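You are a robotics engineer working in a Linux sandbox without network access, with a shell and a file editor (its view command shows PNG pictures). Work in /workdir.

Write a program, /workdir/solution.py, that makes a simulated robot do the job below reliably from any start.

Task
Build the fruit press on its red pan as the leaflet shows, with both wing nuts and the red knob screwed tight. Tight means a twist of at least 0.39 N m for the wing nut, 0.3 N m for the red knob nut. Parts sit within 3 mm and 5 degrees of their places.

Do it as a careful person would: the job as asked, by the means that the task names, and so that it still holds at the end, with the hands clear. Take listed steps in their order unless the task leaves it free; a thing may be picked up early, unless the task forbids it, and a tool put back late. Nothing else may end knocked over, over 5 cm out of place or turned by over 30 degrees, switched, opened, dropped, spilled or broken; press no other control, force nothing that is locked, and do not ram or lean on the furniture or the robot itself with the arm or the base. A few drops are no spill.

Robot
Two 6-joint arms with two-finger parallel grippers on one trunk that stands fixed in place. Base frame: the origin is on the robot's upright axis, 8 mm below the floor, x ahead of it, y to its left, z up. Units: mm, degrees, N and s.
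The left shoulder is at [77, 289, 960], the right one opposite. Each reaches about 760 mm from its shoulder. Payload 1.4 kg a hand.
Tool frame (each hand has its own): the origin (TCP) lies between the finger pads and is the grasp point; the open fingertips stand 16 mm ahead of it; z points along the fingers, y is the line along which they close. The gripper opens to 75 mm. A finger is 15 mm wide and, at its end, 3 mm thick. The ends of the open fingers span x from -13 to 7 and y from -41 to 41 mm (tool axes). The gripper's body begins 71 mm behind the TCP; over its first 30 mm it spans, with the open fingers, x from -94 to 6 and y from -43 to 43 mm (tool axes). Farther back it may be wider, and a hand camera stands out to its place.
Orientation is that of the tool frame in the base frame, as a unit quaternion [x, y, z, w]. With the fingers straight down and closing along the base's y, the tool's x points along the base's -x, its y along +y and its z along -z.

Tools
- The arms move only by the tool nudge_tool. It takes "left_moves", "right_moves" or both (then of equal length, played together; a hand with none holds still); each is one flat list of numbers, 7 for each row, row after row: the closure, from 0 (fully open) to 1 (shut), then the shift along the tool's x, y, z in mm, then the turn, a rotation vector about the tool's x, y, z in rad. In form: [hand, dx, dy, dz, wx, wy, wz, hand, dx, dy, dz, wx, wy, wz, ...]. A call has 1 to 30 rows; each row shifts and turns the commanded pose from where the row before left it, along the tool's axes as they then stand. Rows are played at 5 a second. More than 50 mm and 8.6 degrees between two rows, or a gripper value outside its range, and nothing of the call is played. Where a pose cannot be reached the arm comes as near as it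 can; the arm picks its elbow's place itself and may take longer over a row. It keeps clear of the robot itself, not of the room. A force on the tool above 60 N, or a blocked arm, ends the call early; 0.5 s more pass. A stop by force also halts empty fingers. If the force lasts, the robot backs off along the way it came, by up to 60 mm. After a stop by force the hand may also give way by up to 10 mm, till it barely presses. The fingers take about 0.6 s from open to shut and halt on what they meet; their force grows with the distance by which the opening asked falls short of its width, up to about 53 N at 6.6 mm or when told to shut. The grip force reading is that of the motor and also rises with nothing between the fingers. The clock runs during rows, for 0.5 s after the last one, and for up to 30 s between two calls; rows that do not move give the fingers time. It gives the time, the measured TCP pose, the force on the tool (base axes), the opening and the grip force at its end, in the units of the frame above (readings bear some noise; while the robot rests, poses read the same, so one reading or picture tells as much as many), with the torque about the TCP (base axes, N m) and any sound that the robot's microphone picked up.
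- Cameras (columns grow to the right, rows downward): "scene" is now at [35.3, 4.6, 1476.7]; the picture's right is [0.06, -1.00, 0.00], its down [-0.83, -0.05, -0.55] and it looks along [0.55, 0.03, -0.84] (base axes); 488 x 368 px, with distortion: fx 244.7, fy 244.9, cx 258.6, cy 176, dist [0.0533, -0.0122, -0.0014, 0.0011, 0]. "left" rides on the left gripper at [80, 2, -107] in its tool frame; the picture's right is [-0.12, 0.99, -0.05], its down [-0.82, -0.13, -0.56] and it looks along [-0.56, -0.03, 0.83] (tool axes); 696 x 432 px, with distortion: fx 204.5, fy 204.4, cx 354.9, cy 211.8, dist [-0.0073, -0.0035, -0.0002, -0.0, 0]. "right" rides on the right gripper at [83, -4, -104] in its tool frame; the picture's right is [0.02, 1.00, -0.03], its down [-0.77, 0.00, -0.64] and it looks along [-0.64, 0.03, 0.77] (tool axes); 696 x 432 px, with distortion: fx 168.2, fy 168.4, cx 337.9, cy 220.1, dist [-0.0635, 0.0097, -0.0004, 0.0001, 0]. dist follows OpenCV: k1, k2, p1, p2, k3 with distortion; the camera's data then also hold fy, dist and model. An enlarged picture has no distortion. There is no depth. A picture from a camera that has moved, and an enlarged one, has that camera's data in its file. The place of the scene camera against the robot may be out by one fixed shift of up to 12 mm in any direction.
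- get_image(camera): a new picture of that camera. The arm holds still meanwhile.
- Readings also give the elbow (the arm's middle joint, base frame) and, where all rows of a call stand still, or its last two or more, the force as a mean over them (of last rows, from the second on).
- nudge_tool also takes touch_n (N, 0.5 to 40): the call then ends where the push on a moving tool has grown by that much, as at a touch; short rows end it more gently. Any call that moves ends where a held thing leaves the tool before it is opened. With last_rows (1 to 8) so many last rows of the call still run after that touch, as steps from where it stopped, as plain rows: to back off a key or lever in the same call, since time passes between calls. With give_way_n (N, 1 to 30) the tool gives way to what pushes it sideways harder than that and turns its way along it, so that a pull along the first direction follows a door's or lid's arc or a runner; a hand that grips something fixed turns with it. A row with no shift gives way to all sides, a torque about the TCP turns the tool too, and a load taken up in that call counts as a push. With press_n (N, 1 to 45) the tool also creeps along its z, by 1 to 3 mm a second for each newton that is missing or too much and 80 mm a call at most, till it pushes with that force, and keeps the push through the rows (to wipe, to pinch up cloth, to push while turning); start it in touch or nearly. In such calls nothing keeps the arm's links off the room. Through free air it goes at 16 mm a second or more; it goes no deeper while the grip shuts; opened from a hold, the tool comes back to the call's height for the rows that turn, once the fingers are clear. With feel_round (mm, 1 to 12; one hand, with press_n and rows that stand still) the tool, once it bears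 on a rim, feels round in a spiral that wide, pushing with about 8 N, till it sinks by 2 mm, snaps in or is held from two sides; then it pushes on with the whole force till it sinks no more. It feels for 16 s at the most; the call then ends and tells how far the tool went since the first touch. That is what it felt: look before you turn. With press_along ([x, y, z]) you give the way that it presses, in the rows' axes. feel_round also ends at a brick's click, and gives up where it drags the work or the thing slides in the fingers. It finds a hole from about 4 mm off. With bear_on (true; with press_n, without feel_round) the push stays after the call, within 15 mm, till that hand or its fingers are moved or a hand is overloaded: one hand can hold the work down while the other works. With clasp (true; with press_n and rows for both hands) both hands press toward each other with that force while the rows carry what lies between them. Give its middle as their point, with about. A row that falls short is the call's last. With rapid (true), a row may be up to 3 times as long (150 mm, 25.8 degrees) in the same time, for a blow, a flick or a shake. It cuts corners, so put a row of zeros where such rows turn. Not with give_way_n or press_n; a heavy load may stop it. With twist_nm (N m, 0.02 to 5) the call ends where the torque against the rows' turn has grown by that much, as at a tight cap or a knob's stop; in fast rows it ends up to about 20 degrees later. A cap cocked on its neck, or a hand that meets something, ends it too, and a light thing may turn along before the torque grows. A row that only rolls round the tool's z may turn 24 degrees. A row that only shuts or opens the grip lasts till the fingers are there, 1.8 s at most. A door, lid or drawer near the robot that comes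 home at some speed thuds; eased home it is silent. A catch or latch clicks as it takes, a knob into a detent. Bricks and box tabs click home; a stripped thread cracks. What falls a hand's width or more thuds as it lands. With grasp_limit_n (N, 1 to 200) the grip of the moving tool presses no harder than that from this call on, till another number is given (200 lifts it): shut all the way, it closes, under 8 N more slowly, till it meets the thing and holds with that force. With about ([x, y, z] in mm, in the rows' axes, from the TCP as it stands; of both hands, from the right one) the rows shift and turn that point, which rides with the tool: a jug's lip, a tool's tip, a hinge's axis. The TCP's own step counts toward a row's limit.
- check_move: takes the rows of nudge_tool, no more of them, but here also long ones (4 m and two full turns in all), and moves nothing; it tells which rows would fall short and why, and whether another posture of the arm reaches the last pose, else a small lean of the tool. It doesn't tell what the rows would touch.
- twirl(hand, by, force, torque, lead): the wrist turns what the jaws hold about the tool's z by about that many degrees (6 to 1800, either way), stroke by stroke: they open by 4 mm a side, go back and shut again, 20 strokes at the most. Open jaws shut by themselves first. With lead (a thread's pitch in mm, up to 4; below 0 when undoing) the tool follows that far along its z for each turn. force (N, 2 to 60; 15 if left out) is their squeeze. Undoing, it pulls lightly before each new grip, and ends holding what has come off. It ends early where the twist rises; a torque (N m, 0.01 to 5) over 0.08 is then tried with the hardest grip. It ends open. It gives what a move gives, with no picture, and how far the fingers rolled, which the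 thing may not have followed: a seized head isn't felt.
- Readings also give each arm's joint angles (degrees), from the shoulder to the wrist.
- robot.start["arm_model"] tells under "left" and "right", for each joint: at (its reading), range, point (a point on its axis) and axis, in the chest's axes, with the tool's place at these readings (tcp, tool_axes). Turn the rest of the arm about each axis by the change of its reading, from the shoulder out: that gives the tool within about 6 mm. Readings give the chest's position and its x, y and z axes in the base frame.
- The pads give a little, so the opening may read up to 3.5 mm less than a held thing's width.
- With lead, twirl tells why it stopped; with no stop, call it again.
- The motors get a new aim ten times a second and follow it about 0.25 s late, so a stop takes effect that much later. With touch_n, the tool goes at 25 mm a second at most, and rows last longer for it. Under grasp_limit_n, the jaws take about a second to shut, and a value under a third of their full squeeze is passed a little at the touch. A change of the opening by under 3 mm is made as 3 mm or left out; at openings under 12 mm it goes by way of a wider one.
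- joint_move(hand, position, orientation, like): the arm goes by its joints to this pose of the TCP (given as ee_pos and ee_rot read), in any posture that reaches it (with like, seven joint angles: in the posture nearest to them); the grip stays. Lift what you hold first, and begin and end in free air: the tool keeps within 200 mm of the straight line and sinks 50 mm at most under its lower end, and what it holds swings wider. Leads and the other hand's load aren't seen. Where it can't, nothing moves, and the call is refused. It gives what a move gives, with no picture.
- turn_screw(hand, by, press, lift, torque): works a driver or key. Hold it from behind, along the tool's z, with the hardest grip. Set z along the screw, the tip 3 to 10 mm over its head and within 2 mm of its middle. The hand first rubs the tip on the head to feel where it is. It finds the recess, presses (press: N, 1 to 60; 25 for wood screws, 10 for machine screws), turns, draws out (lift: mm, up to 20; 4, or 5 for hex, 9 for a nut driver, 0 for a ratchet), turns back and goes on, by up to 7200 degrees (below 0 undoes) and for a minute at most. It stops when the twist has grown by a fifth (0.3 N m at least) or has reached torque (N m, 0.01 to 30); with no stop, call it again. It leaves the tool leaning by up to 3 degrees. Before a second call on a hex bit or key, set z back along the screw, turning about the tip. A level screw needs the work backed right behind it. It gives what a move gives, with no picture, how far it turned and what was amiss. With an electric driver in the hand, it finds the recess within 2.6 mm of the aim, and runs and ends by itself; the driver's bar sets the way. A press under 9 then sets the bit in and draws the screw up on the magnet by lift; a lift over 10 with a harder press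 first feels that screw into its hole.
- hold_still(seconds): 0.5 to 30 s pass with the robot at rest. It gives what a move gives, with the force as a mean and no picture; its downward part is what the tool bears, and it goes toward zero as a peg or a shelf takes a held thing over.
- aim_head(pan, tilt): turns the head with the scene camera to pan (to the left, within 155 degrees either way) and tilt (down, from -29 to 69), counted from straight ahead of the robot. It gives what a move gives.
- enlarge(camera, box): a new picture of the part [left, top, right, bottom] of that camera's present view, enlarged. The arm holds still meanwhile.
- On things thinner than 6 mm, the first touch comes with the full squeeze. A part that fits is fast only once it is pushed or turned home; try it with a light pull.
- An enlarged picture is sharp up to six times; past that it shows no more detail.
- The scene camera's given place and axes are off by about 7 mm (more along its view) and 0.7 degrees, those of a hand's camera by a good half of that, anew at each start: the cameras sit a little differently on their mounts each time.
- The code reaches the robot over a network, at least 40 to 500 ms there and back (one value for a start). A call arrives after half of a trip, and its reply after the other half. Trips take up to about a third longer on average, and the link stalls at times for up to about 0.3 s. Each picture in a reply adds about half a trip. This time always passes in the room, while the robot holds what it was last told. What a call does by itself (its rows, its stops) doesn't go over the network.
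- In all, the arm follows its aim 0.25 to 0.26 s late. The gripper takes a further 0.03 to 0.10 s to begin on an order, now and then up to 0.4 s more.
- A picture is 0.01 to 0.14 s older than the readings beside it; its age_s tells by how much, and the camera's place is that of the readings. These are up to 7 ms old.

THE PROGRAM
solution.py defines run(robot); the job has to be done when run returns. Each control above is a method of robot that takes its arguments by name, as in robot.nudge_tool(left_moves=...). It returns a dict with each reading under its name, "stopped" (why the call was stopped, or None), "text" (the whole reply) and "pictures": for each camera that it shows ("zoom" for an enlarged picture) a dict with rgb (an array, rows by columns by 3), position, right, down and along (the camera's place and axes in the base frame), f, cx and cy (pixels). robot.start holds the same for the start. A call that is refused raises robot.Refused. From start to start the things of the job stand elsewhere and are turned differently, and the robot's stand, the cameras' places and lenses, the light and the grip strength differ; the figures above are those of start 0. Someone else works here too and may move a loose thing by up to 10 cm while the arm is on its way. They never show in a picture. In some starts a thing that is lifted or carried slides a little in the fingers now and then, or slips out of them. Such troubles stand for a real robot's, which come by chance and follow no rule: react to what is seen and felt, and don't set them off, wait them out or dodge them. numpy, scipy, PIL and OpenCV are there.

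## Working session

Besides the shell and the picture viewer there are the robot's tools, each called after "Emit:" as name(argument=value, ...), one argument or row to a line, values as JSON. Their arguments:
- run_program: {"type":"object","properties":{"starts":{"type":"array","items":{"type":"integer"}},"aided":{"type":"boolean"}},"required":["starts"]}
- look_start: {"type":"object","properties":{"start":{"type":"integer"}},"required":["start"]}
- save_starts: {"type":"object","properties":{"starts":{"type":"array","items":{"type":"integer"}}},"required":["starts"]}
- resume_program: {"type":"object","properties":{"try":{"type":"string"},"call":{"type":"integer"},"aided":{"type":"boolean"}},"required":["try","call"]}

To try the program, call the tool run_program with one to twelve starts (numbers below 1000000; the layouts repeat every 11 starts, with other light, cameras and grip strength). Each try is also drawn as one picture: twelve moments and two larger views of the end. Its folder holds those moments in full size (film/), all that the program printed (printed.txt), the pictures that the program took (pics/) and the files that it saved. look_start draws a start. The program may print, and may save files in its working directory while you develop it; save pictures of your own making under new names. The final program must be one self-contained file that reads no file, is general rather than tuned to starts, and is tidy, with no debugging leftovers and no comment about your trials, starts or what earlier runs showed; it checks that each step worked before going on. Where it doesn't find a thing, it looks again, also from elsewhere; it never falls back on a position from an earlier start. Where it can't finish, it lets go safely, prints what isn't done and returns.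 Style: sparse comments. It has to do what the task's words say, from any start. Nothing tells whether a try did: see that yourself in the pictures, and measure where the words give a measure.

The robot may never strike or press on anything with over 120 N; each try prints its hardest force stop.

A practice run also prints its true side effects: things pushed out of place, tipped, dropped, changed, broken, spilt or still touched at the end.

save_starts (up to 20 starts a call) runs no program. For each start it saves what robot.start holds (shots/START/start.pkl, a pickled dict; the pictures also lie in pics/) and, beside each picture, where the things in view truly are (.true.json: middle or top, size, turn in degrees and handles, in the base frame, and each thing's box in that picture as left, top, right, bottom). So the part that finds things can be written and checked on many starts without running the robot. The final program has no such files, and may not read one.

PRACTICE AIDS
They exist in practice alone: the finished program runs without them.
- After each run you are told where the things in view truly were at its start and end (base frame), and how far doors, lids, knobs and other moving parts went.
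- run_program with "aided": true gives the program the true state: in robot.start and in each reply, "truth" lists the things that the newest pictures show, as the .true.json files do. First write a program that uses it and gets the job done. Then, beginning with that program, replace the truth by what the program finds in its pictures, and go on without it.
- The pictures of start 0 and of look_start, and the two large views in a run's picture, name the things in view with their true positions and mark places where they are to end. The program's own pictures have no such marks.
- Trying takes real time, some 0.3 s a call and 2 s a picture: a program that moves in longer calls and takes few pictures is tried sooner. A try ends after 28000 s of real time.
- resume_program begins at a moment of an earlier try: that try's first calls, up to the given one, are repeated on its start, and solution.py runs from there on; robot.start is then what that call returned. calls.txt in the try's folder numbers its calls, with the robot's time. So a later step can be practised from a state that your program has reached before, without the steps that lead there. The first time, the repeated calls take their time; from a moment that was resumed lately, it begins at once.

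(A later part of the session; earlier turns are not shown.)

```bash
cd /workdir && cat src/plan.py
```

```text
CELL, CORNER, CELLS = 1.5, np.array([-90.0, -750.0]), np.array([720, 1000])
MARGINS = [1.5, 3, 4.5, 7.5, 12, 18, 30, 42]
CRAMP = np.array([12, 5, 2.2, 0.7, 0])
PAD = np.array([-0.75, 0, 9.1])
LEDGE, DETOUR, GAPE, RIM_GAPE, ELBOW_ROOM = 16.0, 4.0, 16.0, 22.0, 35.0
WALL = np.array([-110, 610, 0])
TILTS, LEANS, AZIMUTHS = (np.radians(np.arange(*span)) for span in [(-30, 91, 7.5), (0, 90, 7.5), (0, 360, 5)])


class Relief:
    """The heights of everything on the table and of the wall beyond its left end, widened by each of the margins."""

    def __init__(self, world, but=None, bare=None, more=()):
        heights, ledges = (np.full(CELLS, world.table + z, np.float32) for z in (TRAY, LEDGE))
        if bare is not None:
            corners = apply(bare, but.shape.corners)
            middle, radius = cv2.minEnclosingCircle(self.cells(corners)[:, ::-1].astype(np.float32))
            for ground in heights, ledges:
                cv2.circle(ground, np.int32(middle), int(radius + 22 / CELL), corners[:, 2].min(), -1)
        for point in world.clutter[np.argsort(world.clutter[:, 2])]:
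            cv2.circle(heights, self.cells(point)[::-1], int(14 / CELL), point[2] + 4, -1)
        for shape, place in [(PLINTH, world.plinth), *world.blocks(but), *more]:
            for solid in shape.solids:
                self.stamp(heights, solid, place)
        x, y = self.cells(world.pan.home[:3, 3] + WALL)
        heights[x:, y:], self.maps = 2000, []
        for step in np.diff([0, *MARGINS]) / CELL:
            disc = norm(np.moveaxis(np.mgrid[-step:step + 1, -step:step + 1], 0, -1)) < step + 0.3
            heights = cv2.dilate(heights, disc.astype(np.uint8))
            self.maps.append(heights.ravel())
            heights = np.maximum(heights, ledges)

    @staticmethod
    def cells(points):
        return np.clip(((points[..., :2] - CORNER) / CELL + 0.5).astype(np.int32), 0, CELLS - 1)

    def stamp(self, heights, solid, place):
        cells = self.cells(apply(place, solid.corners))
        window = tuple(slice(a, b + 1) for a, b in zip(cells.min(axis=0), cells.max(axis=0)))
        planes = solid.planes @ inv(place)
        rise = np.where(np.abs(planes[:, 2]) < 1e-4, 1e-4, planes[:, 2])
        z = (0.4 - (np.moveaxis(np.mgrid[window], 0, -1) * CELL + CORNER) @ planes[:, :2].T - planes[:, 3]) / rise
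        top, bottom = z[..., rise > 0].min(axis=-1), z[..., rise < 0].max(axis=-1)
        heights[window] = np.maximum(heights[window], np.where(top > bottom, top - 0.4, 0))

    def excess(self, points, levels):
        """For each level of margin, how far each set of points must rise to be clear."""
        cells = self.cells(points) @ [CELLS[1], 1]
        return np.array([(self.maps[level][cells] - points[..., 2]).max(axis=-1) for level in levels])

    def lift(self, arm, tools, points, levels):
        """The same for tool poses, with points that ride on the tool, and with the arm."""
        placed = points @ np.swapaxes(tools[:, :3, :3], 1, 2) + tools[:, None, :3, 3]
        return np.maximum(self.excess(placed, levels) + 1.5, np.max(self.excess(arm.links(tools), [-2, -1]) + [[44], [30]], axis=0))


def ajar(width):
    return max(width + 6, 12.5)


def headroom(thing, tool):
    """How far the tool has to rise for its fingers to be above a part."""
    return thing.corners()[:, 2].max() - apply(tool, PAD)[2] + 20


class Grasp(NamedTuple):
    """The tool in the part's frame once the jaws have shut, and before that, as they may turn the part."""
    tool: np.ndarray
    width: float
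    approach: np.ndarray
    opening: float
    cost: float


class Hold(NamedTuple):
    """Where to pinch a part: the height of the fingertips, the width there, and the hand's azimuth in degrees."""
    low: float
    width: float
    cost: float = 0.0
    azimuth: float = 0.0
    at: tuple = (0, 0)
    twist: float = 0.0


def band_holds(radius, width, depths):
    return [Hold(low, width, cost + abs(along) / 10, flat + side, turned([radius, along, 0], np.radians(flat))[:2])
            for flat in (45, 90, 135) for side in (-90, 90) for along in (-9, 0, 9) for low, cost in depths]


def stave_holds(low, cost):
    return ([Hold(low, 11, cost + abs(x) / 8, at=(x, 0)) for x in (-7, 0, 7)] +
            [Hold(low, 11, cost + 1 + abs(twist) / 7, twist=twist) for twist in (-36, -24, -12, 12, 24, 36)] +
            [Hold(low, 31.6, cost + 0.5, 90)])


HOLDS = {
    "ring": band_holds(52.2, 17.6, [(4, 0)]),
    "hoop": band_holds(60.55, 2.7, [(6, 0), (8, 0.7)]),
    "stave": stave_holds(72, 0) + stave_holds(80, 1) + [Hold(84, 11, 3), Hold(84, 31.6, 3, 90), Hold(68, 31.6, 4, 90, (0, -5.5))],
    "long sleeve": [Hold(40, 17.5), Hold(47, 17.5, 0.7), Hold(32, 17.5, 4, at=(-2.5, 0))],
    "short sleeve": [Hold(21, 17.5), Hold(28, 17.5, 0.7), Hold(21, 17.5, 4, at=(-2.5, 0))],
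    "plate": [Hold(100, 20.4), Hold(106, 20.4, 1), Hold(80, 20.4, 4)],
    "beam": [Hold(70, 11), Hold(70, 11, 0, 90), Hold(5, 31.4, 1)],
    "nut": [Hold(3, 18.8, abs(skew) / 9, skew) for skew in (-17, 0, 17)] +
           [Hold(3, 18.8, 4 + twist / 8, 19 * way, twist=twist * way) for twist in (12, 24, 36) for way in (-1, 1)] +
           [Hold(10, 42, 3 + (skew / 10) ** 2, 90 + skew) for skew in (-24, -12, 0, 12, 24)],
    "handle": [Hold(2.6, 8.2, 0, azimuth, (24, 0)) for azimuth in (0, 180)],
    "knob": [Hold(5, 29.5)],
}
SPAN = {"nut": 42.0, "knob": 29.5}
# For each way in which a part may lie: its width, and where along its axis to pinch it.
WAISTS = {"stave": [(31.6, (46, 66, 83)), (11, (46, 66, 83))], "long sleeve": [(17.5, (30, 50))],
          "short sleeve": [(17.5, (21, 32))], "plate": [(20.4, (50, 80, 108))], "beam": [(14.4, (35, 50))],
          "nut": [(42, (18,))] * 2, "knob": [(29.5, (12.6,))] * 2}


def grasp_at(hold, tilt, size):
    axes = leaning(np.radians(hold.azimuth), tilt)
    pad = np.r_[hold.at, hold.low] * size + UP * 6.4 * (np.cos(tilt) + abs(np.sin(tilt)))
    tool, width = pose(pad - axes @ PAD, axes), hold.width * size
    return Grasp(tool, width, upright([0, 0, 0], np.radians(hold.twist)) @ tool,
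                 max(width + 11, 16) + 0.5 * abs(hold.twist), hold.cost + 1.5 * tilt ** 2)


def lying_holds(attitude, width, heights):
    return [Hold(max(z - 7, 1.8), width, 2 + abs(twist) / 5, azimuth, (x, y), twist)
            for x, y, z in apply(attitude, np.outer(heights, UP)) for azimuth in (-90, 90) for twist in (-36, -18, 0, 18, 36)]


def grasps(holds, shape, size, palm, attitude=np.eye(4)):
    """The grasps in which only the pads meet the part."""
    for hold, tilt in itertools.product(holds, TILTS):
        grasp = grasp_at(hold, tilt, size)
        grasp = grasp._replace(tool=inv(attitude) @ grasp.tool, approach=inv(attitude) @ grasp.approach)
        shut, wide = [min(shape.distance(apply(at, finger.skin)).min() for finger, at in jaws(tool, width))
                      for tool, width in ((grasp.tool, grasp.width), (grasp.approach, grasp.opening))]
        if shut > -0.8 and wide > 0.5 and shape.distance(apply(grasp.tool, palm.skin)).min() > 5:
            yield grasp._replace(cost=grasp.cost + 4 * max(0, -shut) + 0.7 * max(0, 3.5 - wide))


def twins(kind, shape):
    """The turns that leave a part looking the same."""
    count = SYMMETRY.get(kind, 24)
    spins = upright([0, 0, 0], np.arange(count) * 2 * np.pi / count)
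    if kind in REVERSIBLE:
        return np.vstack([spins, spins @ pose(UP * shape.corners[:, 2].max(), rot_x(np.pi))])
    return spins


def rate(arm, relief, tools, opening, rise, drop=0.0):
    """What it costs to come straight down by rise to each tool pose, and how far above it to let go."""
    cost, short = np.full(len(tools), np.inf), np.zeros(len(tools))
    margin = np.minimum(arm.margin(tools), arm.margin(raised(tools, rise)) + 3)
    usable = np.flatnonzero((margin > 3) & (tools[:, 2, 2] < 0.1) & (np.abs(tools[:, 2, 1]) < 0.3))
    points = arm.skin(opening)
    for some in np.array_split(usable, len(usable) // 100 + 1):
        lift = relief.lift(arm, tools[some], points, range(len(CRAMP))).clip(0)
        price = np.where(lift > drop, np.inf, CRAMP[:, None] + 3 * lift / (drop + 3))
        cost[some] = price.min(axis=0) + (18 - margin[some]).clip(0) ** 2 / 45
        short[some] = lift[price.argmin(axis=0), np.arange(len(some))]
    return cost, short


class Reach(NamedTuple):
    """For each of a list of grasps, the best way for an arm to hold a part at one place."""
    cost: np.ndarray
    part: np.ndarray
    short: np.ndarray


def reach(arm, relief, places, tools, openings, rise, drop=0.0):
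    tools, openings = np.array(tools), np.array(openings)
    best = Reach(np.zeros(len(tools)), np.zeros(tools.shape), np.zeros(len(tools)))
    for opening in np.unique(openings):
        some = np.flatnonzero(openings == opening)
        rated = rate(arm, relief, (places @ tools[some, None]).reshape(-1, 4, 4), opening, rise, drop)
        cost, short = np.reshape(rated, (2, len(some), -1))
        pick = np.arange(len(some)), cost.argmin(axis=1)
        best.cost[some], best.part[some], best.short[some] = cost[pick], places[pick[1]], short[pick]
    return best


class Move(NamedTuple):
    cost: float
    arm: Arm
    thing: Thing
    grasp: Grasp
    source: np.ndarray
    target: np.ndarray
    short: float


class Planner:
    """Chooses arm, grasp and part for one kind of part."""

    def __init__(self, rig, world, kind):
        self.arms, self.world = list(rig.arms.values()), world
        self.grasps = list(grasps(HOLDS[kind], world.shapes[kind], world.size, self.arms[0].palm))
        self.twins, self.waists = twins(kind, world.shapes[kind]), zip(world.attitudes(kind)[1:], WAISTS.get(kind, ()))

    def allow_lying(self, thing):
        """Adds the grasps for a part that has fallen over."""
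        size = self.world.size
        for attitude, waist in self.waists:
            holds = lying_holds(pose(attitude[:3, 3] / size, attitude[:3, :3]), *waist)
            self.grasps += grasps(holds, thing.shape, size, self.arms[0].palm, attitude)

    def picks(self, relief, place):
        """The jaws can turn a part only about the upright, and between the rails of a tray they would turn the tray too."""
        approaches, tools = np.array([g.approach for g in self.grasps]), np.array([g.tool for g in self.grasps])
        picks = {arm: reach(arm, relief, place @ self.twins, approaches, [g.opening for g in self.grasps], 35) for arm in self.arms}
        racked = any(norm(gap(place, thing.home)[:3]) < 10 for thing in self.world.of("stave")
                     if thing.home[2, 3] > self.world.table + TRAY / 2)
        for pick in picks.values():
            turn = (pick.part @ (tools - approaches))[:, :3, :3]
            pick.cost[:] += np.where(norm(turn[:, 2]) > 0.2, np.inf, 20 * racked * norm(turn[:, :, 1]))
        return picks

    def puts(self, relief, place, entry=20.0, drop=0.0):
        return {arm: reach(arm, relief, place @ self.twins, [g.tool for g in self.grasps],
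                           [ajar(g.width) for g in self.grasps], entry + 15, drop) for arm in self.arms}

    def join(self, thing, picks, puts):
        total = np.array([picks[arm].cost + puts[arm].cost + [g.cost for g in self.grasps] for arm in self.arms])
        which, k = np.unravel_index(total.argmin(), total.shape)
        arm = self.arms[which]
        return Move(total.min() + self.world.doubt(thing.kind, thing.pose), arm, thing, self.grasps[k],
                    picks[arm].part[k], puts[arm].part[k], puts[arm].short[k])

    def shun(self, grasp):
        """Makes a grasp that has failed, and those like it, dearer."""
        self.grasps = [g._replace(cost=g.cost + 2 * (norm(gap(g.approach, grasp.approach)[3:]) < 0.15)) for g in self.grasps]

    def next_move(self, things, seat):
        """The best move towards the seat, and whether it ends there or at a stop where the grasp is changed."""
        fallen = [thing for thing in things if tipped(thing.pose)]
        if fallen:
            self.allow_lying(fallen[0])
        puts = self.puts(Relief(self.world), self.world.pan.pose @ seat.place, seat.entry, seat.drop)
        picks = {thing: self.picks(Relief(self.world, thing, thing.pose), thing.pose) for thing in things}
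        best = min((self.join(thing, picks[thing], puts) for thing in things), key=lambda move: move.cost)
        cost, direct = best.cost, True
        thing = min(things, key=lambda t: min((r.cost + [g.cost for g in self.grasps]).min() for r in picks[t].values()))
        for relief, place in stops(self.world, thing) if cost > DETOUR + 3 else ():
            first = self.join(thing, picks[thing], self.puts(relief, place))
            total = first.cost + DETOUR
            if total < cost and (total := total + self.join(thing, self.picks(relief, place), puts).cost) < cost:
                best, cost, direct = first, total, False
        if np.isinf(cost) and thing in fallen:
            (cost, best), direct = self.lay_anew(thing, picks[thing], puts), False
        if np.isinf(cost):
            raise Trouble(f"no arm can bring a {seat.kind} to its place")
        return best, direct

    def lay_anew(self, thing, picks, puts):
        """The cost and the move that lay a fallen part down so that it can next be stood up or seated."""
        options = [(np.inf, None)]
        for relief, place in stops(self.world, thing, thing.pose[:3, :3]):
            first = self.join(thing, picks, self.puts(relief, place))
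            if first.cost < options[0][0]:
                foot = pose(np.r_[place[:2, 3], apply(place, thing.shape.corners)[:, 2].min()])
                again, ends = self.picks(relief, place), [puts, self.puts(relief, foot @ pose(r=rot_z(yaw_of(place))))]
                options.append((first.cost + min(self.join(thing, again, end).cost for end in ends), first))
                options.sort(key=lambda option: option[0])
        return options[0]

    def order(self, group):
        """The seats in an order that leaves room for the fingers: the reverse of taking the easiest out first."""
        world, order = self.world, []
        standing = {Thing(seat.kind, world.shapes[seat.kind], world.pan.pose @ seat.place): seat for seat in group}

        def effort(thing):
            relief = Relief(world, more=[(other.shape, other.pose) for other in standing if other is not thing])
            puts = self.puts(relief, thing.pose, standing[thing].entry, standing[thing].drop)
            return min((r.cost + [g.cost for g in self.grasps]).min() for r in puts.values())

        while standing:
            order.insert(0, standing.pop(min(standing, key=effort)))
        return order


class Sweep(NamedTuple):
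    """A stroke on a nut: the tilt of the fingers, and the azimuths between which they swing."""
    cost: float
    tilt: float
    low: float
    high: float


def turning_grasp(kind, tilt, size):
    """On a wing nut the fingers reach equally far to both sides, so that both wings can bear on them."""
    return grasp_at(Hold(4.7, 18.8, at=(13 * tilt - 6.5, 0)) if kind == "nut" else Hold(6, 29.5), tilt, size)


def turning_costs(arm, world, thing):
    """Tool poses on a nut, by tilt and azimuth, and what each costs."""
    relief, round_about = Relief(world, thing), upright((world.pan.pose @ thing.seat.place)[:3, 3], AZIMUTHS)
    tools = np.vstack([round_about @ turning_grasp(thing.kind, tilt, world.size).tool for tilt in LEANS])
    cost = rate(arm, relief, tools, SPAN[thing.kind] * world.size + GAPE, 30)[0] + 1.5 * LEANS.repeat(len(AZIMUTHS)) ** 2
    cost[np.isinf(rate(arm, relief, tools, turning_grasp(thing.kind, 0, world.size).width, 0)[0])] = np.inf
    return tools, cost


def best_sweep(costs, counts, starts=0.0, play=0.0):
    """The best stroke of so many notches; by azimuth, starts is the cost of beginning there and play the notches lost."""
    sweeps = []
    for count in counts:
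        worst = np.max([np.roll(costs, k, axis=1) for k in range(count + 1)], axis=0)
        worst += starts + 70 / np.maximum(count - play, 0.3)
        tilt, high = np.unravel_index(worst.argmin(), worst.shape)
        sweeps.append(Sweep(worst.min(), LEANS[tilt], AZIMUTHS[high] - AZIMUTHS[count], AZIMUTHS[high]))
    return min(sweeps)


def free_sweep(costs, kind):
    return best_sweep(costs, (18, 36) if kind == "nut" else (10, 14, 18, 24, 30, 36))


def firm_sweep(costs, kind, yaw):
    """A stroke for tightening; friction alone won't do for a wing nut, so its wings have to trail the fingers."""
    if kind != "nut":
        return best_sweep(costs, (6, 10))
    trail = (np.degrees(yaw - AZIMUTHS) + 15) % 180 - 15
    return best_sweep(costs, (3, 5, 7, 10, 14), np.interp(trail, [35, 60, 90, 100], [0, 4, 30, 200]), (25 - trail).clip(0) / 5)


def rim_grasps(size):
    """Tool poses in the pan's frame that pinch the straight parts of its rim."""
    spots = [upright([0, 0, 0], k * np.pi / 2) @ pose([out * size, along * size, 3.3], rot_y(lean))
             for k, (out, half) in enumerate([(114.3, 33), (76.5, 72)] * 2) for along in (-half, half) for lean in (0, 0.1, 0.2)]
    return np.vstack([spots @ grasp_at(Hold(0, 0, 0, side), tilt, size).tool
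                      for side in (-90, 90) for tilt in np.radians(np.arange(-15, 58, 3))])


def share_out(rig, world, thing):
    """Which arm holds the pan by its rim and how, and what each pose on the nut then costs the other."""
    options, tools, at = [], world.pan.pose @ rim_grasps(world.size), (world.pan.pose @ thing.seat.place)[:3, 3]
    for holder, turner in itertools.permutations(rig.arms.values()):
        cost = rate(holder, Relief(world), tools, RIM_GAPE, 35)[0] + 15 * np.abs(tools[:, 2, 1])
        cost -= norm((tools @ [0, 0, -100, 1])[:, :2] - at[:2]) / 40
        turning, effort = turning_costs(turner, world, thing)
        usable = np.isfinite(effort)
        while np.isfinite(cost.min()) and usable.any():
            k, total = cost.argmin(), effort.copy()
            balls = holder.balls(tools[k])
            room = np.minimum(turner.room(turning[usable], balls), turner.room(raised(turning[usable], 30), balls))
            total[usable] += np.where(room < ELBOW_ROOM, np.inf, (2 - room / ELBOW_ROOM).clip(0) * 2)
            total = total.reshape(len(LEANS), -1)
            firm = np.mean([firm_sweep(total, thing.kind, yaw).cost for yaw in turns(thing.kind, 15)])
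            options.append((cost[k] + free_sweep(total, thing.kind).cost + firm, holder, inv(world.pan.pose) @ tools[k], total))
            cost[norm((tools - tools[k]) @ [0, 0, -100, 1]) < 15] = np.inf
    if not np.isfinite(min([option[0] for option in options], default=np.inf)):
        raise Trouble(f"the arms can't both hold the pan and turn the {thing.kind}")
    return min(options, key=lambda option: option[0])[1:]


def stops(world, thing, axes=np.eye(3)):
    """Free places, well apart and near the pan, where a part could be left; each with the relief to judge it by."""
    corners, lying = thing.shape.corners @ axes.T, tipped(axes)
    attitude = pose(-np.r_[corners[:, :2].mean(axis=0) * lying, corners[:, 2].min()], axes)
    radius = norm(apply(attitude, thing.shape.corners)[:, :2]).max()
    footprint = np.vstack([polygon(r, 0, 16) for r in np.linspace(0, radius, 5)])
    spots = np.vstack([world.flats, world.clearings]) if radius < 30 or lying else world.clearings[:3 if radius < 60 else 2]
    spots = spots[np.argsort(norm(spots - world.pan.at * [0.8, 0.3, 1]))]
    crowded = Relief(world, thing).excess((spots * [1, 1, 0] + UP * (world.table + LEDGE + 1))[:, None] + footprint, [6])[0] > 0
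    chosen = []
    for spot in spots[~crowded] if lying or thing.kind != "beam" else ():
        if len(chosen) < 7 and all(norm(spot - other) > 70 for other in chosen):
            chosen.append(spot)
            relief = Relief(world, thing, pose(spot) @ attitude)
            for yaw in turns(thing.kind, 30 if lying else 22.5, lying):
                yield relief, upright(spot, yaw) @ attitude


def refuge(world, move, grip):
    """Where to leave a held part: at a free place or else where it was found, and upright if the arm can hold it so."""
    thing, grips = move.thing, [grip, move.grasp.tool]
    options = [(np.inf, move.source, move.grasp.tool)]
    for relief, place in itertools.chain(stops(world, thing), [(Relief(world, thing, thing.home), thing.home)]):
        best = reach(move.arm, relief, place @ twins(thing.kind, thing.shape), grips, [ajar(move.grasp.width)] * 2, 35, 3)
        options += zip(best.cost + [0, 12] + 5 * (place is thing.home), best.part, grips)
        if best.cost[0] < 3:
            break
    _, level, tool = min(options, key=lambda option: option[0])
    place = level @ tool @ inv(grip)
    return raised(place, apply(level, thing.shape.corners)[:, 2].min() - apply(place, thing.shape.corners)[:, 2].min())


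def prod(rig, world, thing):
    """Which arm pushes a leaning stave upright with its shut fingertips, and from which tool pose to which."""
    top = thing.shape.corners[:, 2].max() * UP
    there = apply(world.pan.pose @ thing.seat.place, top)
    way = unit((there - apply(thing.pose, top)) * [1, 1, 0])
    axes = np.vstack([leaning(AZIMUTHS[::2], tilt) for tilt in TILTS[2:-3]])
    fingers = np.vstack([apply(at, shape.skin) for shape, at in jaws(pose(-PAD), 0)]) @ np.swapaxes(axes, 1, 2)
    low = fingers[..., 2].min(axis=1)
    tip, ahead = [np.where(fingers[..., 2] < low[:, None] + depth, fingers @ way, -np.inf).max(axis=1) for depth in (4, 8)]
    middle = there - np.outer(ahead + 7, way) - np.outer(low + 8, UP)
    ends = np.vstack([pose(middle + aside * np.cross(UP, way), axes) @ pose(-PAD) for aside in (0, -11, 11)])
    starts, reliefs, arms = pose(-14 * way) @ ends, [Relief(world), Relief(world, thing)], list(rig.arms.values())
    costs = np.add.outer([0, 2, 2], ahead - tip).ravel() + [
        sum(rate(arm, relief, tools, 0, 25)[0] for relief, tools in zip(reliefs, (starts, ends))) for arm in arms]
    if np.isinf(costs.min()):
        raise Trouble("no arm can reach the stave that leans")
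    which, k = np.unravel_index(costs.argmin(), costs.shape)
    return arms[which], starts[k], ends[k]


def drawn_in(arm, tools):
    """The nearest poses that the arm can reach."""
    q = arm.posture(tools)[0]
    q += np.outer((JOINT_LOW[2] + arm.offset[2] - q[:, 2]).clip(0), [0, -0.5, 1, -0.5, 0, 0])
    return arm.base @ fk(arm.hand, q.clip(JOINT_LOW + arm.offset, JOINT_HIGH + arm.offset))


def route(arm, relief, balls, start, end, points):
    """Rows that go up from one tool pose, over everything, and down to another."""
    for level, aside in (5, 0), (4, 0), (3, 0), (3, 30), (3, -30), (2, 0), (2, 30), (2, -30):
        if rows := arch(arm, relief, balls, start, end, points, level, aside):
            return rows
    raise Trouble("there is no clear way for the arm")


def arch(arm, relief, balls, start, end, points, level, aside):
    columns, heights = [], np.arange(0, 330, 15)
    for tool in start, end:
        stack = drawn_in(arm, pose(np.outer(np.interp(heights, [30, 90], [0, aside]), [0, 1, 0])) @ raised(tool, heights))
        tight, free = relief.lift(arm, stack, points, [0, level])
        blocked = (tight > 0) & (norm(stack[:, :2, 3] - tool[:2, 3]) > 1.5)
        stack = stack[:np.argmax(np.r_[False, blocked[1:], True])]
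        columns.append([stack[:k + 1] for k in np.flatnonzero(free[:len(stack)] < -1.5 * level)[::-1][::2]])
    detours = [(a, b, bow) for a, b in itertools.product(*columns) for bow in (0, 0.15, 0.3, 0.5)]
    along = np.linspace(0, 1, 45)[:, None]
    for up, down, bow in sorted(detours, key=lambda d: len(d[0]) + len(d[1]) + 20 * d[2]):
        hump = np.array([0, -bow, bow / 3, 0, 0, 0])
        path = lambda a, b, s: a + s * (b - a) + 4 * s * (1 - s) * hump
        tools = arm.base @ fk(arm.hand, path(arm.posture(up[-1])[0], arm.posture(down[-1])[0], along))
        room = arm.room(np.vstack([up, tools, down]), balls)
        if (relief.lift(arm, tools, points, [level]).max() < -1.5 * level and
                room.min() > min(ELBOW_ROOM, room[0], room[-len(down)]) - 8):
            up, down = [np.array([arm.joints_for(tool) for tool in column]) for column in ([start, *up[1:]], [end, *down[1:]])]
            return arm.through(up) + arm.rows(functools.partial(path, up[-1], down[-1])) + arm.through(down[::-1])
    return None


def facing(arm, world, spots, azimuths, point):
    """Tool poses at the spots, and how badly the hand's camera sees the point from each."""
    tools = np.vstack([pose(spot, leaning(azimuths, tilt)) for spot in spots for tilt in np.radians([35, 43, 51, 59])])
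    seen = unit((inv(tools) @ np.r_[point, 1])[:, :3] - arm.mount[:3, 3])
    cramped = Relief(world).lift(arm, tools, arm.skin(75)[::9], [6])[0] > -10
    return tools, norm(seen - unit([-0.35, 0, 1])) + (10 - arm.margin(tools)).clip(0) + 20 * cramped


def lookout(arm, world, work=()):
    """A tool pose to one side, above everything, with a view of the press and clear of the other arm's way between two poses."""
    spots = [[x, np.clip(world.pan.at[1] - SIDE[arm.hand] * aside, -600, 600), world.table + 310]
             for x in (240, 290, 340) for aside in range(380, 700, 60)]
    tools, cost = facing(arm, world, spots, SIDE[arm.hand] * np.radians(np.arange(10, 90, 8)), world.pan.at + 90 * UP)
    cost += norm(tools[:, :3, 3] - world.pan.at) / 300
    if len(work):
        other = arm.other
        ends = other.posture(drawn_in(other, raised(np.array(work), 150)))[0]
        for tool in [work[0], *other.base @ fk(other.hand, np.linspace(*ends, 4))]:
            cost += (2 * ELBOW_ROOM - arm.room(tools, other.balls(tool))).clip(0) / 20
    return tools[cost.argmin()]


def vantage(arm, world, point, side):
    """A tool pose above everything, with a closer view of a point from one side."""
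    x, y, _ = point - base_of(arm.hand)
    azimuths = np.arctan2(y, x) + side * np.linspace(0.2, 0.9, 6)
    spots = [np.maximum(point - turned([back, 0, -290], azimuths[3]), [200, -600, 0]) for back in range(0, 400, 50)]
    tools, cost = facing(arm, world, spots, azimuths, point)
    return tools[cost.argmin()]


class Seat(NamedTuple):
    """Where a part belongs in the pan's frame, how far above that it enters, and from how high it may be let go."""
    kind: str
    place: np.ndarray
    entry: float
    drop: float


def seats(size):
    def seat(kind, x, z, top, drop, turn=0.0, yaw=0.0):
        return Seat(kind, upright([0, 0, 0], turn) @ upright([x * size, 0, z * size], yaw), (top - z) * size, drop)

    return [[seat("ring", 0, 0, ROD_TOP, 6)],
            [seat("stave", 52.2, 3, 16.3, 6, k * np.pi / 4, np.pi / 2) for k in range(8)],
            [seat("long sleeve", x, 10.6, ROD_TOP, 45) for x in (-ROD, ROD)],
            [seat("hoop", 0, 71.9, ROD_TOP, 23)],
            [seat("plate", 0, 0, 96, 3)],
            [seat("short sleeve", x, 89, ROD_TOP, 10) for x in (-ROD, ROD)],
            [seat("beam", 0, 132.4, ROD_TOP, 3)],
            [seat("nut", x, 146.4, ROD_TOP, 2) for x in (-ROD, ROD)],
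            [seat("handle", 0, 200.7, 224.4, 2)],
            [seat("knob", 0, 213.1, 224.4, 2)]]
```

```bash
cd /workdir && cat src/arm.py && cat src/kin.py && cat dev/look.py
```

```text
class Trouble(Exception):
    """A step didn't work."""


PLAY = np.radians(0.09)
DRAG = np.radians([0.21, 0.25, 0.13, 0.13, 0.24, 0.25])
STIFFNESS = np.array([75, 75, 75, 10, 10, 10])
CREEP = np.radians(0.05)
RUN_UP = np.radians([0.2, 0, 0, 0, 0.4, 0.4])
JOINT_LOW = np.radians([-140, -60, 28, -85, -80, -115])
JOINT_HIGH = np.radians([140, 110, 168, 85, 80, 115])
STAND_FRONT, STAND_TOP = 166.0, 861.0


def sag(hand, q):
    """How far the links hang beyond the motors' readings."""
    tool, points, axes = chain(hand, q)
    masses = [(1, 1.5, (points[1] + points[2]) / 2), (2, 1.0, (points[2] + points[3]) / 2),
              (3, 0.45, points[3]), (4, 0.4, points[4]), (5, 1.0, points[4] + 60 * tool[:3, 2])]
    torque = np.zeros(6)
    for last, mass, at in masses:
        lever = at - points[:last + 1]
        torque[:last + 1] += 0.00981 * mass * (axes[:last + 1, 1] * lever[:, 0] - axes[:last + 1, 0] * lever[:, 1])
    angles = torque * [0, 0.035, 0, 0.29, 0.6, 0]
    angles[4] += 0.1 * np.tanh(torque[4] / 0.05)
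    return np.radians(angles)


def fused_joints(hand, reply):
    """Joint angles from the rounded joint and pose readings together."""
    q = read_joints(hand, reply)
    tool, points, axes = chain(hand, q)
    jacobian = np.vstack([np.cross(axes, tool[:3, 3] - points).T, axes.T, np.eye(6)])
    weight = 1 / np.r_[[0.12] * 3, [0.0007] * 3, [0.0006] * 6]
    miss = np.r_[gap(read_pose(hand, reply), tool), np.zeros(6)]
    return q + np.linalg.lstsq(jacobian * weight[:, None], miss * weight, rcond=None)[0]


def camera_pose(picture):
    u, _, v = np.linalg.svd(np.column_stack([picture["right"], picture["down"], picture["along"]]))
    return pose(picture["position"], u @ v)


def eased(count):
    """Fractions of a path that start and end slowly."""
    speed = np.minimum(1, np.minimum(np.arange(1, count + 1), np.arange(count, 0, -1)) / 2.5)
    return np.cumsum(speed) / speed.sum()


class Arm:
    """One arm: what it is told, what it reads, and the calibrated model of where it truly is."""

    def __init__(self, rig, hand):
        self.rig, self.hand = rig, hand
        start = rig.robot.start
        self.q = self.wish = fused_joints(hand, start)
        self.aim = self.goal = fk(hand, self.q)
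        self.offset, self.base = np.zeros(6), np.eye(4)
        self.mount = inv(self.aim) @ camera_pose(start["pictures"][hand])
        self.palm = palm_shape(self.mount[:3, 3])
        self.bias, self.way = np.zeros(6), np.zeros(6)
        self.slack, self.closure, self.width = 0.0, 0.0, start[hand + "_width"]
        self.force, self.torque = np.zeros(3), np.zeros(3)

    @property
    def other(self):
        return next(arm for arm in self.rig.arms.values() if arm is not self)

    def true_joints(self, q, slack=0.0):
        return q + self.offset + sag(self.hand, q + self.offset) + [slack, 0, 0, 0, 0, 0]

    def true_pose(self, q, slack=0.0):
        return self.base @ fk(self.hand, self.true_joints(q, slack))

    def tool(self):
        return self.true_pose(self.q, self.slack)

    def posture(self, tool):
        return ik(self.hand, inv(self.base) @ tool)

    def joints_for(self, tool):
        q = self.posture(tool)[0]
        return q - self.offset - sag(self.hand, q)

    def margin(self, tool):
        """Degrees left to the nearest joint limit or to full stretch; negative when out of reach."""
        q = self.posture(tool)[0] - self.offset
        return np.degrees(np.minimum(q - JOINT_LOW, JOINT_HIGH - q).min(axis=-1))

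    def skin(self, opening):
        """Points all over the hand."""
        return np.vstack([self.palm.skin] + [apply(at, shape.skin) for shape, at in jaws(np.eye(4), opening)])

    def spared(self, q):
        """The nearest motor angles that keep the hand as far from the robot's stand as the robot demands."""
        tool = fk(self.hand, q + self.bias)
        if tool[0, 3] > 350:
            return q
        x, y, z = apply(tool, self.skin(self.width)).T
        inside = (x < STAND_FRONT) & (np.abs(y) < 440) & (z > STAND_TOP - 80) & (z < STAND_TOP)
        out, up = STAND_FRONT - x[inside].min(initial=STAND_FRONT), STAND_TOP - z[inside].min(initial=STAND_TOP)
        return ik(self.hand, pose([out, 0, 0] if out < up else up * UP) @ tool)[0] - self.bias if out else q

    def links(self, tool):
        """Points along the middle of the upper arm, the forearm and the wrist."""
        _, points, axes = chain(self.hand, self.posture(tool)[0])
        shoulder, elbow, bend, wrist = np.moveaxis(points[..., 1:5, :], -2, 0)
        ends = [(shoulder, elbow), (elbow, bend), (bend, wrist), (wrist - 60 * axes[..., 4, :], wrist + 60 * axes[..., 4, :])]
        return apply(self.base, np.concatenate([np.linspace(a, b, 8, axis=-2) for a, b in ends], axis=-2)[..., 3:, :])

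    def balls(self, tool):
        """Middles and radii of balls that enclose the arm and its hand."""
        hand = np.array([[0, 0, 0, 35], [-20, 0, -30, 45], [-15, 0, -70, 52], [-70, 0, -70, 52], [-44, 0, -120, 40],
                         [35, 0, -120, 25], [*self.mount[:3, 3] - 12 * UP, 30]])
        links = self.links(tool)
        middles = hand[:, :3] @ np.swapaxes(tool[..., :3, :3], -1, -2) + tool[..., None, :3, 3]
        return np.concatenate([links, middles], axis=-2), np.r_[[65] * links.shape[-2], hand[:, 3]]

    def room(self, tools, balls):
        """For each tool pose, how far the arm would be from the other arm's balls."""
        middles, radii = self.balls(tools)
        apart = (cdist(middles.reshape(-1, 3), balls[0]) - balls[1]).min(axis=1)
        return (apart.reshape(middles.shape[:-1]) - radii).min(axis=-1)

    def blocks(self):
        """Shapes that stand for what the arm hides from a camera."""
        tool, (_, points, axes) = self.tool(), chain(self.hand, self.true_joints(self.q))
        shoulder, elbow, bend, wrist = points[1:5]
        root = bend + rot((BEND - np.pi / 2) * axes[2]) @ (elbow - bend)
        middles = np.vstack([np.linspace(shoulder, elbow, 7), np.linspace(root, bend, 7), wrist, (bend + wrist) / 2])
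        return jaws(tool, self.width) + [(self.palm, tool)] + [(LINK, pose(p)) for p in apply(self.base, middles)]

    def note(self, reply, passed=()):
        q = fused_joints(self.hand, reply)
        last = self.q[0]
        for angle in [a for a in passed if abs(a - q[0]) > 6 * PLAY] + [q[0]]:
            self.slack = float(np.clip(self.slack - (angle - last), -PLAY, PLAY))
            last = angle
        self.q = q
        self.width = reply[self.hand + "_width"]
        self.force = np.array(reply[self.hand + "_ft_force"])
        self.torque = np.array(reply[self.hand + "_ft_torque"])

    def trim(self):
        """Puts part of the joints' present lag down to their load, so that further rows make up for it."""
        lag = self.wish - self.q - [self.slack, 0, 0, 0, 0, 0]
        self.bias = self.bias + np.clip(lag * np.interp(np.abs(lag), [0.003, 0.015], [0.35, 0.9]), -0.04, 0.04)

    def unload(self):
        """Forgets what was put down to a load."""
        self.bias = self.bias.clip(-0.007, 0.007)

    def run(self, joints, rest=1, opening=None, **options):
        """Sets the jaws, then plays motor joint angles, leading each joint by its friction; tells why it stopped, if it did."""
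        robot, joints = self.rig.robot, list(joints) + [joints[-1]] * rest
        for first in range(0, len(joints), 29):
            rows, batch, before = [], joints[first:first + 29], (self.aim, self.wish, self.way, self.closure)
            if opening is not None and not first:
                self.closure = float(np.clip(1 - opening / 75, 0, 1))
                rows = [self.closure] + [0] * 6
            for q in map(self.spared, batch):
                self.way = np.where(np.abs(q - self.wish) > CREEP, np.sign(q - self.wish), self.way)
                step = inv(self.aim) @ fk(self.hand, q + self.bias + DRAG * self.way)
                shift, turn = step[:3, 3].round(1), rotvec(step[:3, :3]).round(3)
                rows += [self.closure, *shift, *turn]
                self.aim, self.wish = self.aim @ pose(shift, rot(turn)), q
            try:
                reply = robot.nudge_tool(**{self.hand + "_moves": [float(x) for x in rows]}, **options)
            except robot.Refused as refusal:
                self.aim, self.wish, self.way, self.closure = before
                raise Trouble(f"a move was refused ({refusal})")
            self.rig.note(reply, self, [q[0] for q in batch])
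            stopped = reply["stopped"] or ""
            amiss = "out of reach" in reply["text"] or "leant on" in reply["text"] or "force" in stopped or "block" in stopped
            if amiss or stopped:
                self.aim, self.wish, self.goal = fk(self.hand, self.q), self.q, self.tool()
                self.bias, self.way = np.zeros(6), np.zeros(6)
            if amiss:
                with contextlib.suppress(robot.Refused):
                    self.rig.note(robot.joint_move(hand=self.hand, position=reply[self.hand + "_ee_pos"],
                                                   orientation=reply[self.hand + "_ee_rot"],
                                                   like=reply[self.hand + "_joint angles"]))
                raise Trouble("the arm fell short or touched something")
            if stopped:
                return stopped
        return None

    def rows(self, path, speed=38.0, turn=0.115):
        """Motor joint angles along path(0..1), within so many mm and rad a row."""
        marks = np.linspace(0, 1, 31)
        poses = fk(self.hand, np.array([path(s) for s in marks]))
        steps = np.array([gap(b, a) for a, b in zip(poses, poses[1:])])
        total = np.r_[0, np.cumsum(np.maximum(norm(steps[:, :3]) / speed, norm(steps[:, 3:]) / turn) + 1e-6)]
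        count = int(np.ceil(total[-1] + min(1.8, total[-1] * 1.2) + 0.01))
        return [path(s) for s in np.interp(eased(count) * total[-1], total, marks)]

    def line(self, start, end, speed=38.0):
        step = gap(end, start)
        return self.rows(lambda s: self.joints_for(nudged(start, s * step)), speed)

    def through(self, stops):
        marks = np.linspace(0, 1, len(stops))
        return self.rows(lambda s: np.array([np.interp(s, marks, angles) for angles in np.transpose(stops)]))

    def swing(self, q, **options):
        """Straight in joint space to the given motor angles."""
        self.goal = self.true_pose(q)
        return self.run(self.through([self.wish, q]), **options)

    def glide(self, target, speed=20.0, **options):
        """In a straight line to a true tool pose."""
        start, self.goal = self.true_pose(self.wish), target
        return self.run(self.line(start, target, speed), **options)

    def miss(self, points=None):
        """How far points that ride with the tool still are from these goals."""
        points = self.goal[:3, 3] if points is None else points
        return points - apply(self.tool() @ inv(self.goal), points)

    def settle(self, target, within=0.8, points=None):
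        """Brings the tool down to a pose in free air, each joint always from the same side."""
        self.goal, q = target, self.joints_for(target)
        back = self.joints_for(raised(target, 8)) + RUN_UP - q
        for count in range(4):
            self.trim()
            stopped = self.run(self.through([self.wish, q + back]) + [q + back * s for s in (1, 0.6, 0.3, 0.1, 0)], 0)
            if stopped or (count and norm(self.miss()) > 10):
                self.unload()
                raise Trouble("the hand met something")
            if norm(self.miss(points) * [1, 1, 0.3]).max() < within:
                break

    def lead(self, point, force, torque=(0, 0, 0)):
        """By how much the joints must be told to go on to exert a force at a point, and a torque."""
        _, points, axes = chain(self.hand, self.true_joints(self.q))
        return ((np.cross(point - apply(self.base, points), force) / 1000 + torque) * axes).sum(axis=1) / STIFFNESS

    def shake(self, point, force):
        """Where the tool is held up above its goal, bears straight down on a point and rocks."""
        resting = self.joints_for(raised(self.goal, -self.miss(point)[2]))
        pushes = [0 * UP, -UP / 3, -2 * UP / 3, *np.tile(polygon(0.22, -1, 6), (2, 1)), -2 * UP / 3, -UP / 3]
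        return self.run([resting + self.lead(point, force * push) for push in pushes] + [self.wish])

    def relax(self):
        """Stops pushing against whatever holds the tool."""
        self.glide(self.tool())

    def open_to(self, width, rest=0):
        return self.run([self.wish], rest, width)


class Rig:
    """The robot: both arms and the scene camera."""

    def __init__(self, robot):
        self.robot = robot
        self.arms = {hand: Arm(self, hand) for hand in SIDE}
        self.scene = camera_pose(robot.start["pictures"]["scene"])
        self.lens = {name: {k: v for k, v in picture.items() if k != "rgb"} | {"size": picture["rgb"].shape[1::-1]}
                     for name, picture in robot.start["pictures"].items()}
        self.reply = robot.start

    def note(self, reply, mover=None, passed=()):
        self.reply = reply
        for arm in self.arms.values():
            arm.note(reply, passed if arm is mover else ())

    def camera(self, name):
        return self.scene if name == "scene" else self.arms[name].tool() @ self.arms[name].mount

    def rebase(self, change):
        self.scene = change @ self.scene
        for arm in self.arms.values():
            arm.base = change @ arm.base
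            arm.goal = arm.true_pose(arm.wish)

UP = np.array([0.0, 0.0, 1.0])
SIDE = {"left": -1.0, "right": 1.0}


def norm(v):
    return np.linalg.norm(v, axis=-1)


def unit(v):
    return np.asarray(v, float) / norm(v)[..., None]


def rot(vec):
    return Rotation.from_rotvec(vec).as_matrix()


def rotvec(mat):
    return Rotation.from_matrix(mat).as_rotvec()


def about(axis, angle):
    i, j = (axis + 1) % 3, (axis + 2) % 3
    r = np.zeros(np.shape(angle) + (3, 3))
    r[..., axis, axis] = 1
    r[..., i, i] = r[..., j, j] = np.cos(angle)
    r[..., j, i], r[..., i, j] = np.sin(angle), -np.sin(angle)
    return r


rot_x, rot_y, rot_z = (functools.partial(about, axis) for axis in range(3))


def pose(p=(0, 0, 0), r=np.eye(3)):
    t = np.zeros(np.broadcast_shapes(np.shape(p)[:-1], r.shape[:-2]) + (4, 4))
    t[..., :3, :3], t[..., :3, 3], t[..., 3, 3] = r, p, 1
    return t


inv = np.linalg.inv


def apply(t, points):
    return np.asarray(points, float) @ t[:3, :3].T + t[:3, 3]


def raised(t, height):
    return pose(np.multiply.outer(height, UP)) @ t


def nudged(t, step):
    """t shifted by step[:3] and turned by step[3:] about its own origin, in outer axes."""
    return pose(t[:3, 3] + step[:3], rot(step[3:6]) @ t[:3, :3])


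def gap(a, b):
    """The step that takes b to a."""
    return np.r_[a[:3, 3] - b[:3, 3], rotvec(a[:3, :3] @ b[:3, :3].T)]


def wrap(a, period=2 * np.pi):
    return (a + period / 2) % period - period / 2


def yaw_of(place):
    return np.arctan2(place[1, 0] - place[0, 1], place[0, 0] + place[1, 1])


def tipped(place):
    return abs(place[2, 2]) < 0.95


def upright(point, yaw):
    return pose(point, rot_z(yaw))


def leaning(azimuth, tilt):
    """Tool axes with the fingers leaning by tilt towards azimuth and closing level."""
    return rot_z(azimuth) @ rot_y(np.pi - tilt)


UPPER, FORE, WRIST, REACH_Z, REACH_X = 264.0, 252.24, 74.0, 166.28, 44.02
BEND = np.radians(103.76)


def base_of(hand):
    return np.array([60.0, -300.0 * SIDE[hand], 960.0])


def chain(hand, q):
    """Tool pose, joint points and joint axes; q is in the right arm's convention."""
    q = np.moveaxis(q, -1, 0)
    column = rot_z(q[0])
    out, n, up = np.moveaxis(column, -1, 0)
    wrist = column @ rot_y(q[1] + q[2] + q[3])
    links = [base_of(hand) + 0 * out, 20 * out, UPPER * (column @ rot_y(q[1]))[..., 2],
             FORE * (column @ rot_y(q[1] + q[2] - BEND))[..., 0], WRIST * wrist[..., 2], 0 * out]
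    points = np.cumsum(np.stack(links, axis=-2), axis=-2)
    r = wrist @ rot_x(q[4]) @ rot_z(q[5])
    return (pose(points[..., 5, :] + r @ [REACH_X, 0, REACH_Z], r), points,
            np.stack([up, n, n, n, wrist[..., 0], r[..., 2]], axis=-2))


def fk(hand, q):
    return chain(hand, q)[0]


def ik(hand, t):
    """Joint angles (elbow up) and the shoulder-to-wrist span."""
    r = t[..., :3, :3]
    x, y, z = np.moveaxis(t[..., :3, 3] - r @ [REACH_X, 0, REACH_Z] - base_of(hand), -1, 0)
    yaw = np.arctan2(y, x)
    r = rot_z(-yaw) @ r
    dip = np.arctan2(r[..., 0, 2], r[..., 2, 2]) % (2 * np.pi)
    r = rot_y(-dip) @ r
    a, b = np.hypot(x, y) - 20 - WRIST * np.sin(dip), z - WRIST * np.cos(dip)
    span = np.hypot(a, b)
    fold = np.arccos(np.clip((span ** 2 - UPPER ** 2 - FORE ** 2) / (2 * UPPER * FORE), -1, 1))
    shoulder = np.arctan2(a, b) - np.arctan2(FORE * np.sin(fold), UPPER + FORE * np.cos(fold))
    elbow = BEND - np.pi / 2 + fold
    return np.stack([yaw, shoulder, elbow, wrap(dip - shoulder - elbow), np.arctan2(-r[..., 1, 2], r[..., 2, 2]),
                     np.arctan2(-r[..., 0, 1], r[..., 0, 0])], axis=-1), span


def read_joints(hand, reply):
    a = np.radians(np.delete(reply[hand + "_joint angles"], 2))
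    a[4] -= np.pi / 2
    a[[0, 4, 5]] *= SIDE[hand]
    return a


def read_pose(hand, reply):
    return pose(reply[hand + "_ee_pos"], Rotation.from_quat(reply[hand + "_ee_rot"]).as_matrix())
import os; os.environ['OPENBLAS_NUM_THREADS']='1'
import sys; sys.path.insert(0,'/workdir/dev')
from util import *
import lib
_src=open('/workdir/dev/hook.py').read()
exec(_src[_src.index('def restore'):_src.index('JOB = None')]); exec(_src[_src.index('def pg'):_src.index('def after')])
def getlook(path):
    D=pickle.load(open(path,'rb')); job=restore(None,D['state']); rig,w=job.rig,job.world
    blocks=[(PLINTH,w.plinth)]+[b for a in rig.arms.values() for b in a.blocks()]
    views=[]
    for d in D['views']:
        v=View(cv2.imdecode(d['jpg'],1),d['f'],d['centre'],d['pose']); v.blocks=blocks; v.name=min(['scene','left','right'],key=lambda n:norm(rig.camera(n)[:3,3]-v.eye)); views.append(v)
    return D,job,views,w.things[D['thing']],Fit(*D['fit'])
def draw(path,size=640):
    D,job,views,t,fit=getlook(path); t.pose=fit.pose
    return [label(overlay(v,job.world.blocks(),v.blocks,size=size),v.name+' '+pg(v.pose,job.rig.camera(v.name))) for v in views]
if __name__=='__main__':
    ims=[i for p in sys.argv[2:] for i in draw(f'/workdir/runs/{sys.argv[1]}/look{p}.pkl',int(os.environ.get('SZ',620)))]
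    sheet(ims,int(os.environ.get('COLS',3)))
```

```bash
cd /workdir && COLS=3 SZ=450 python3 dev/look.py 042_start34 728_stand 752_stand
```

```text
(no output)
```

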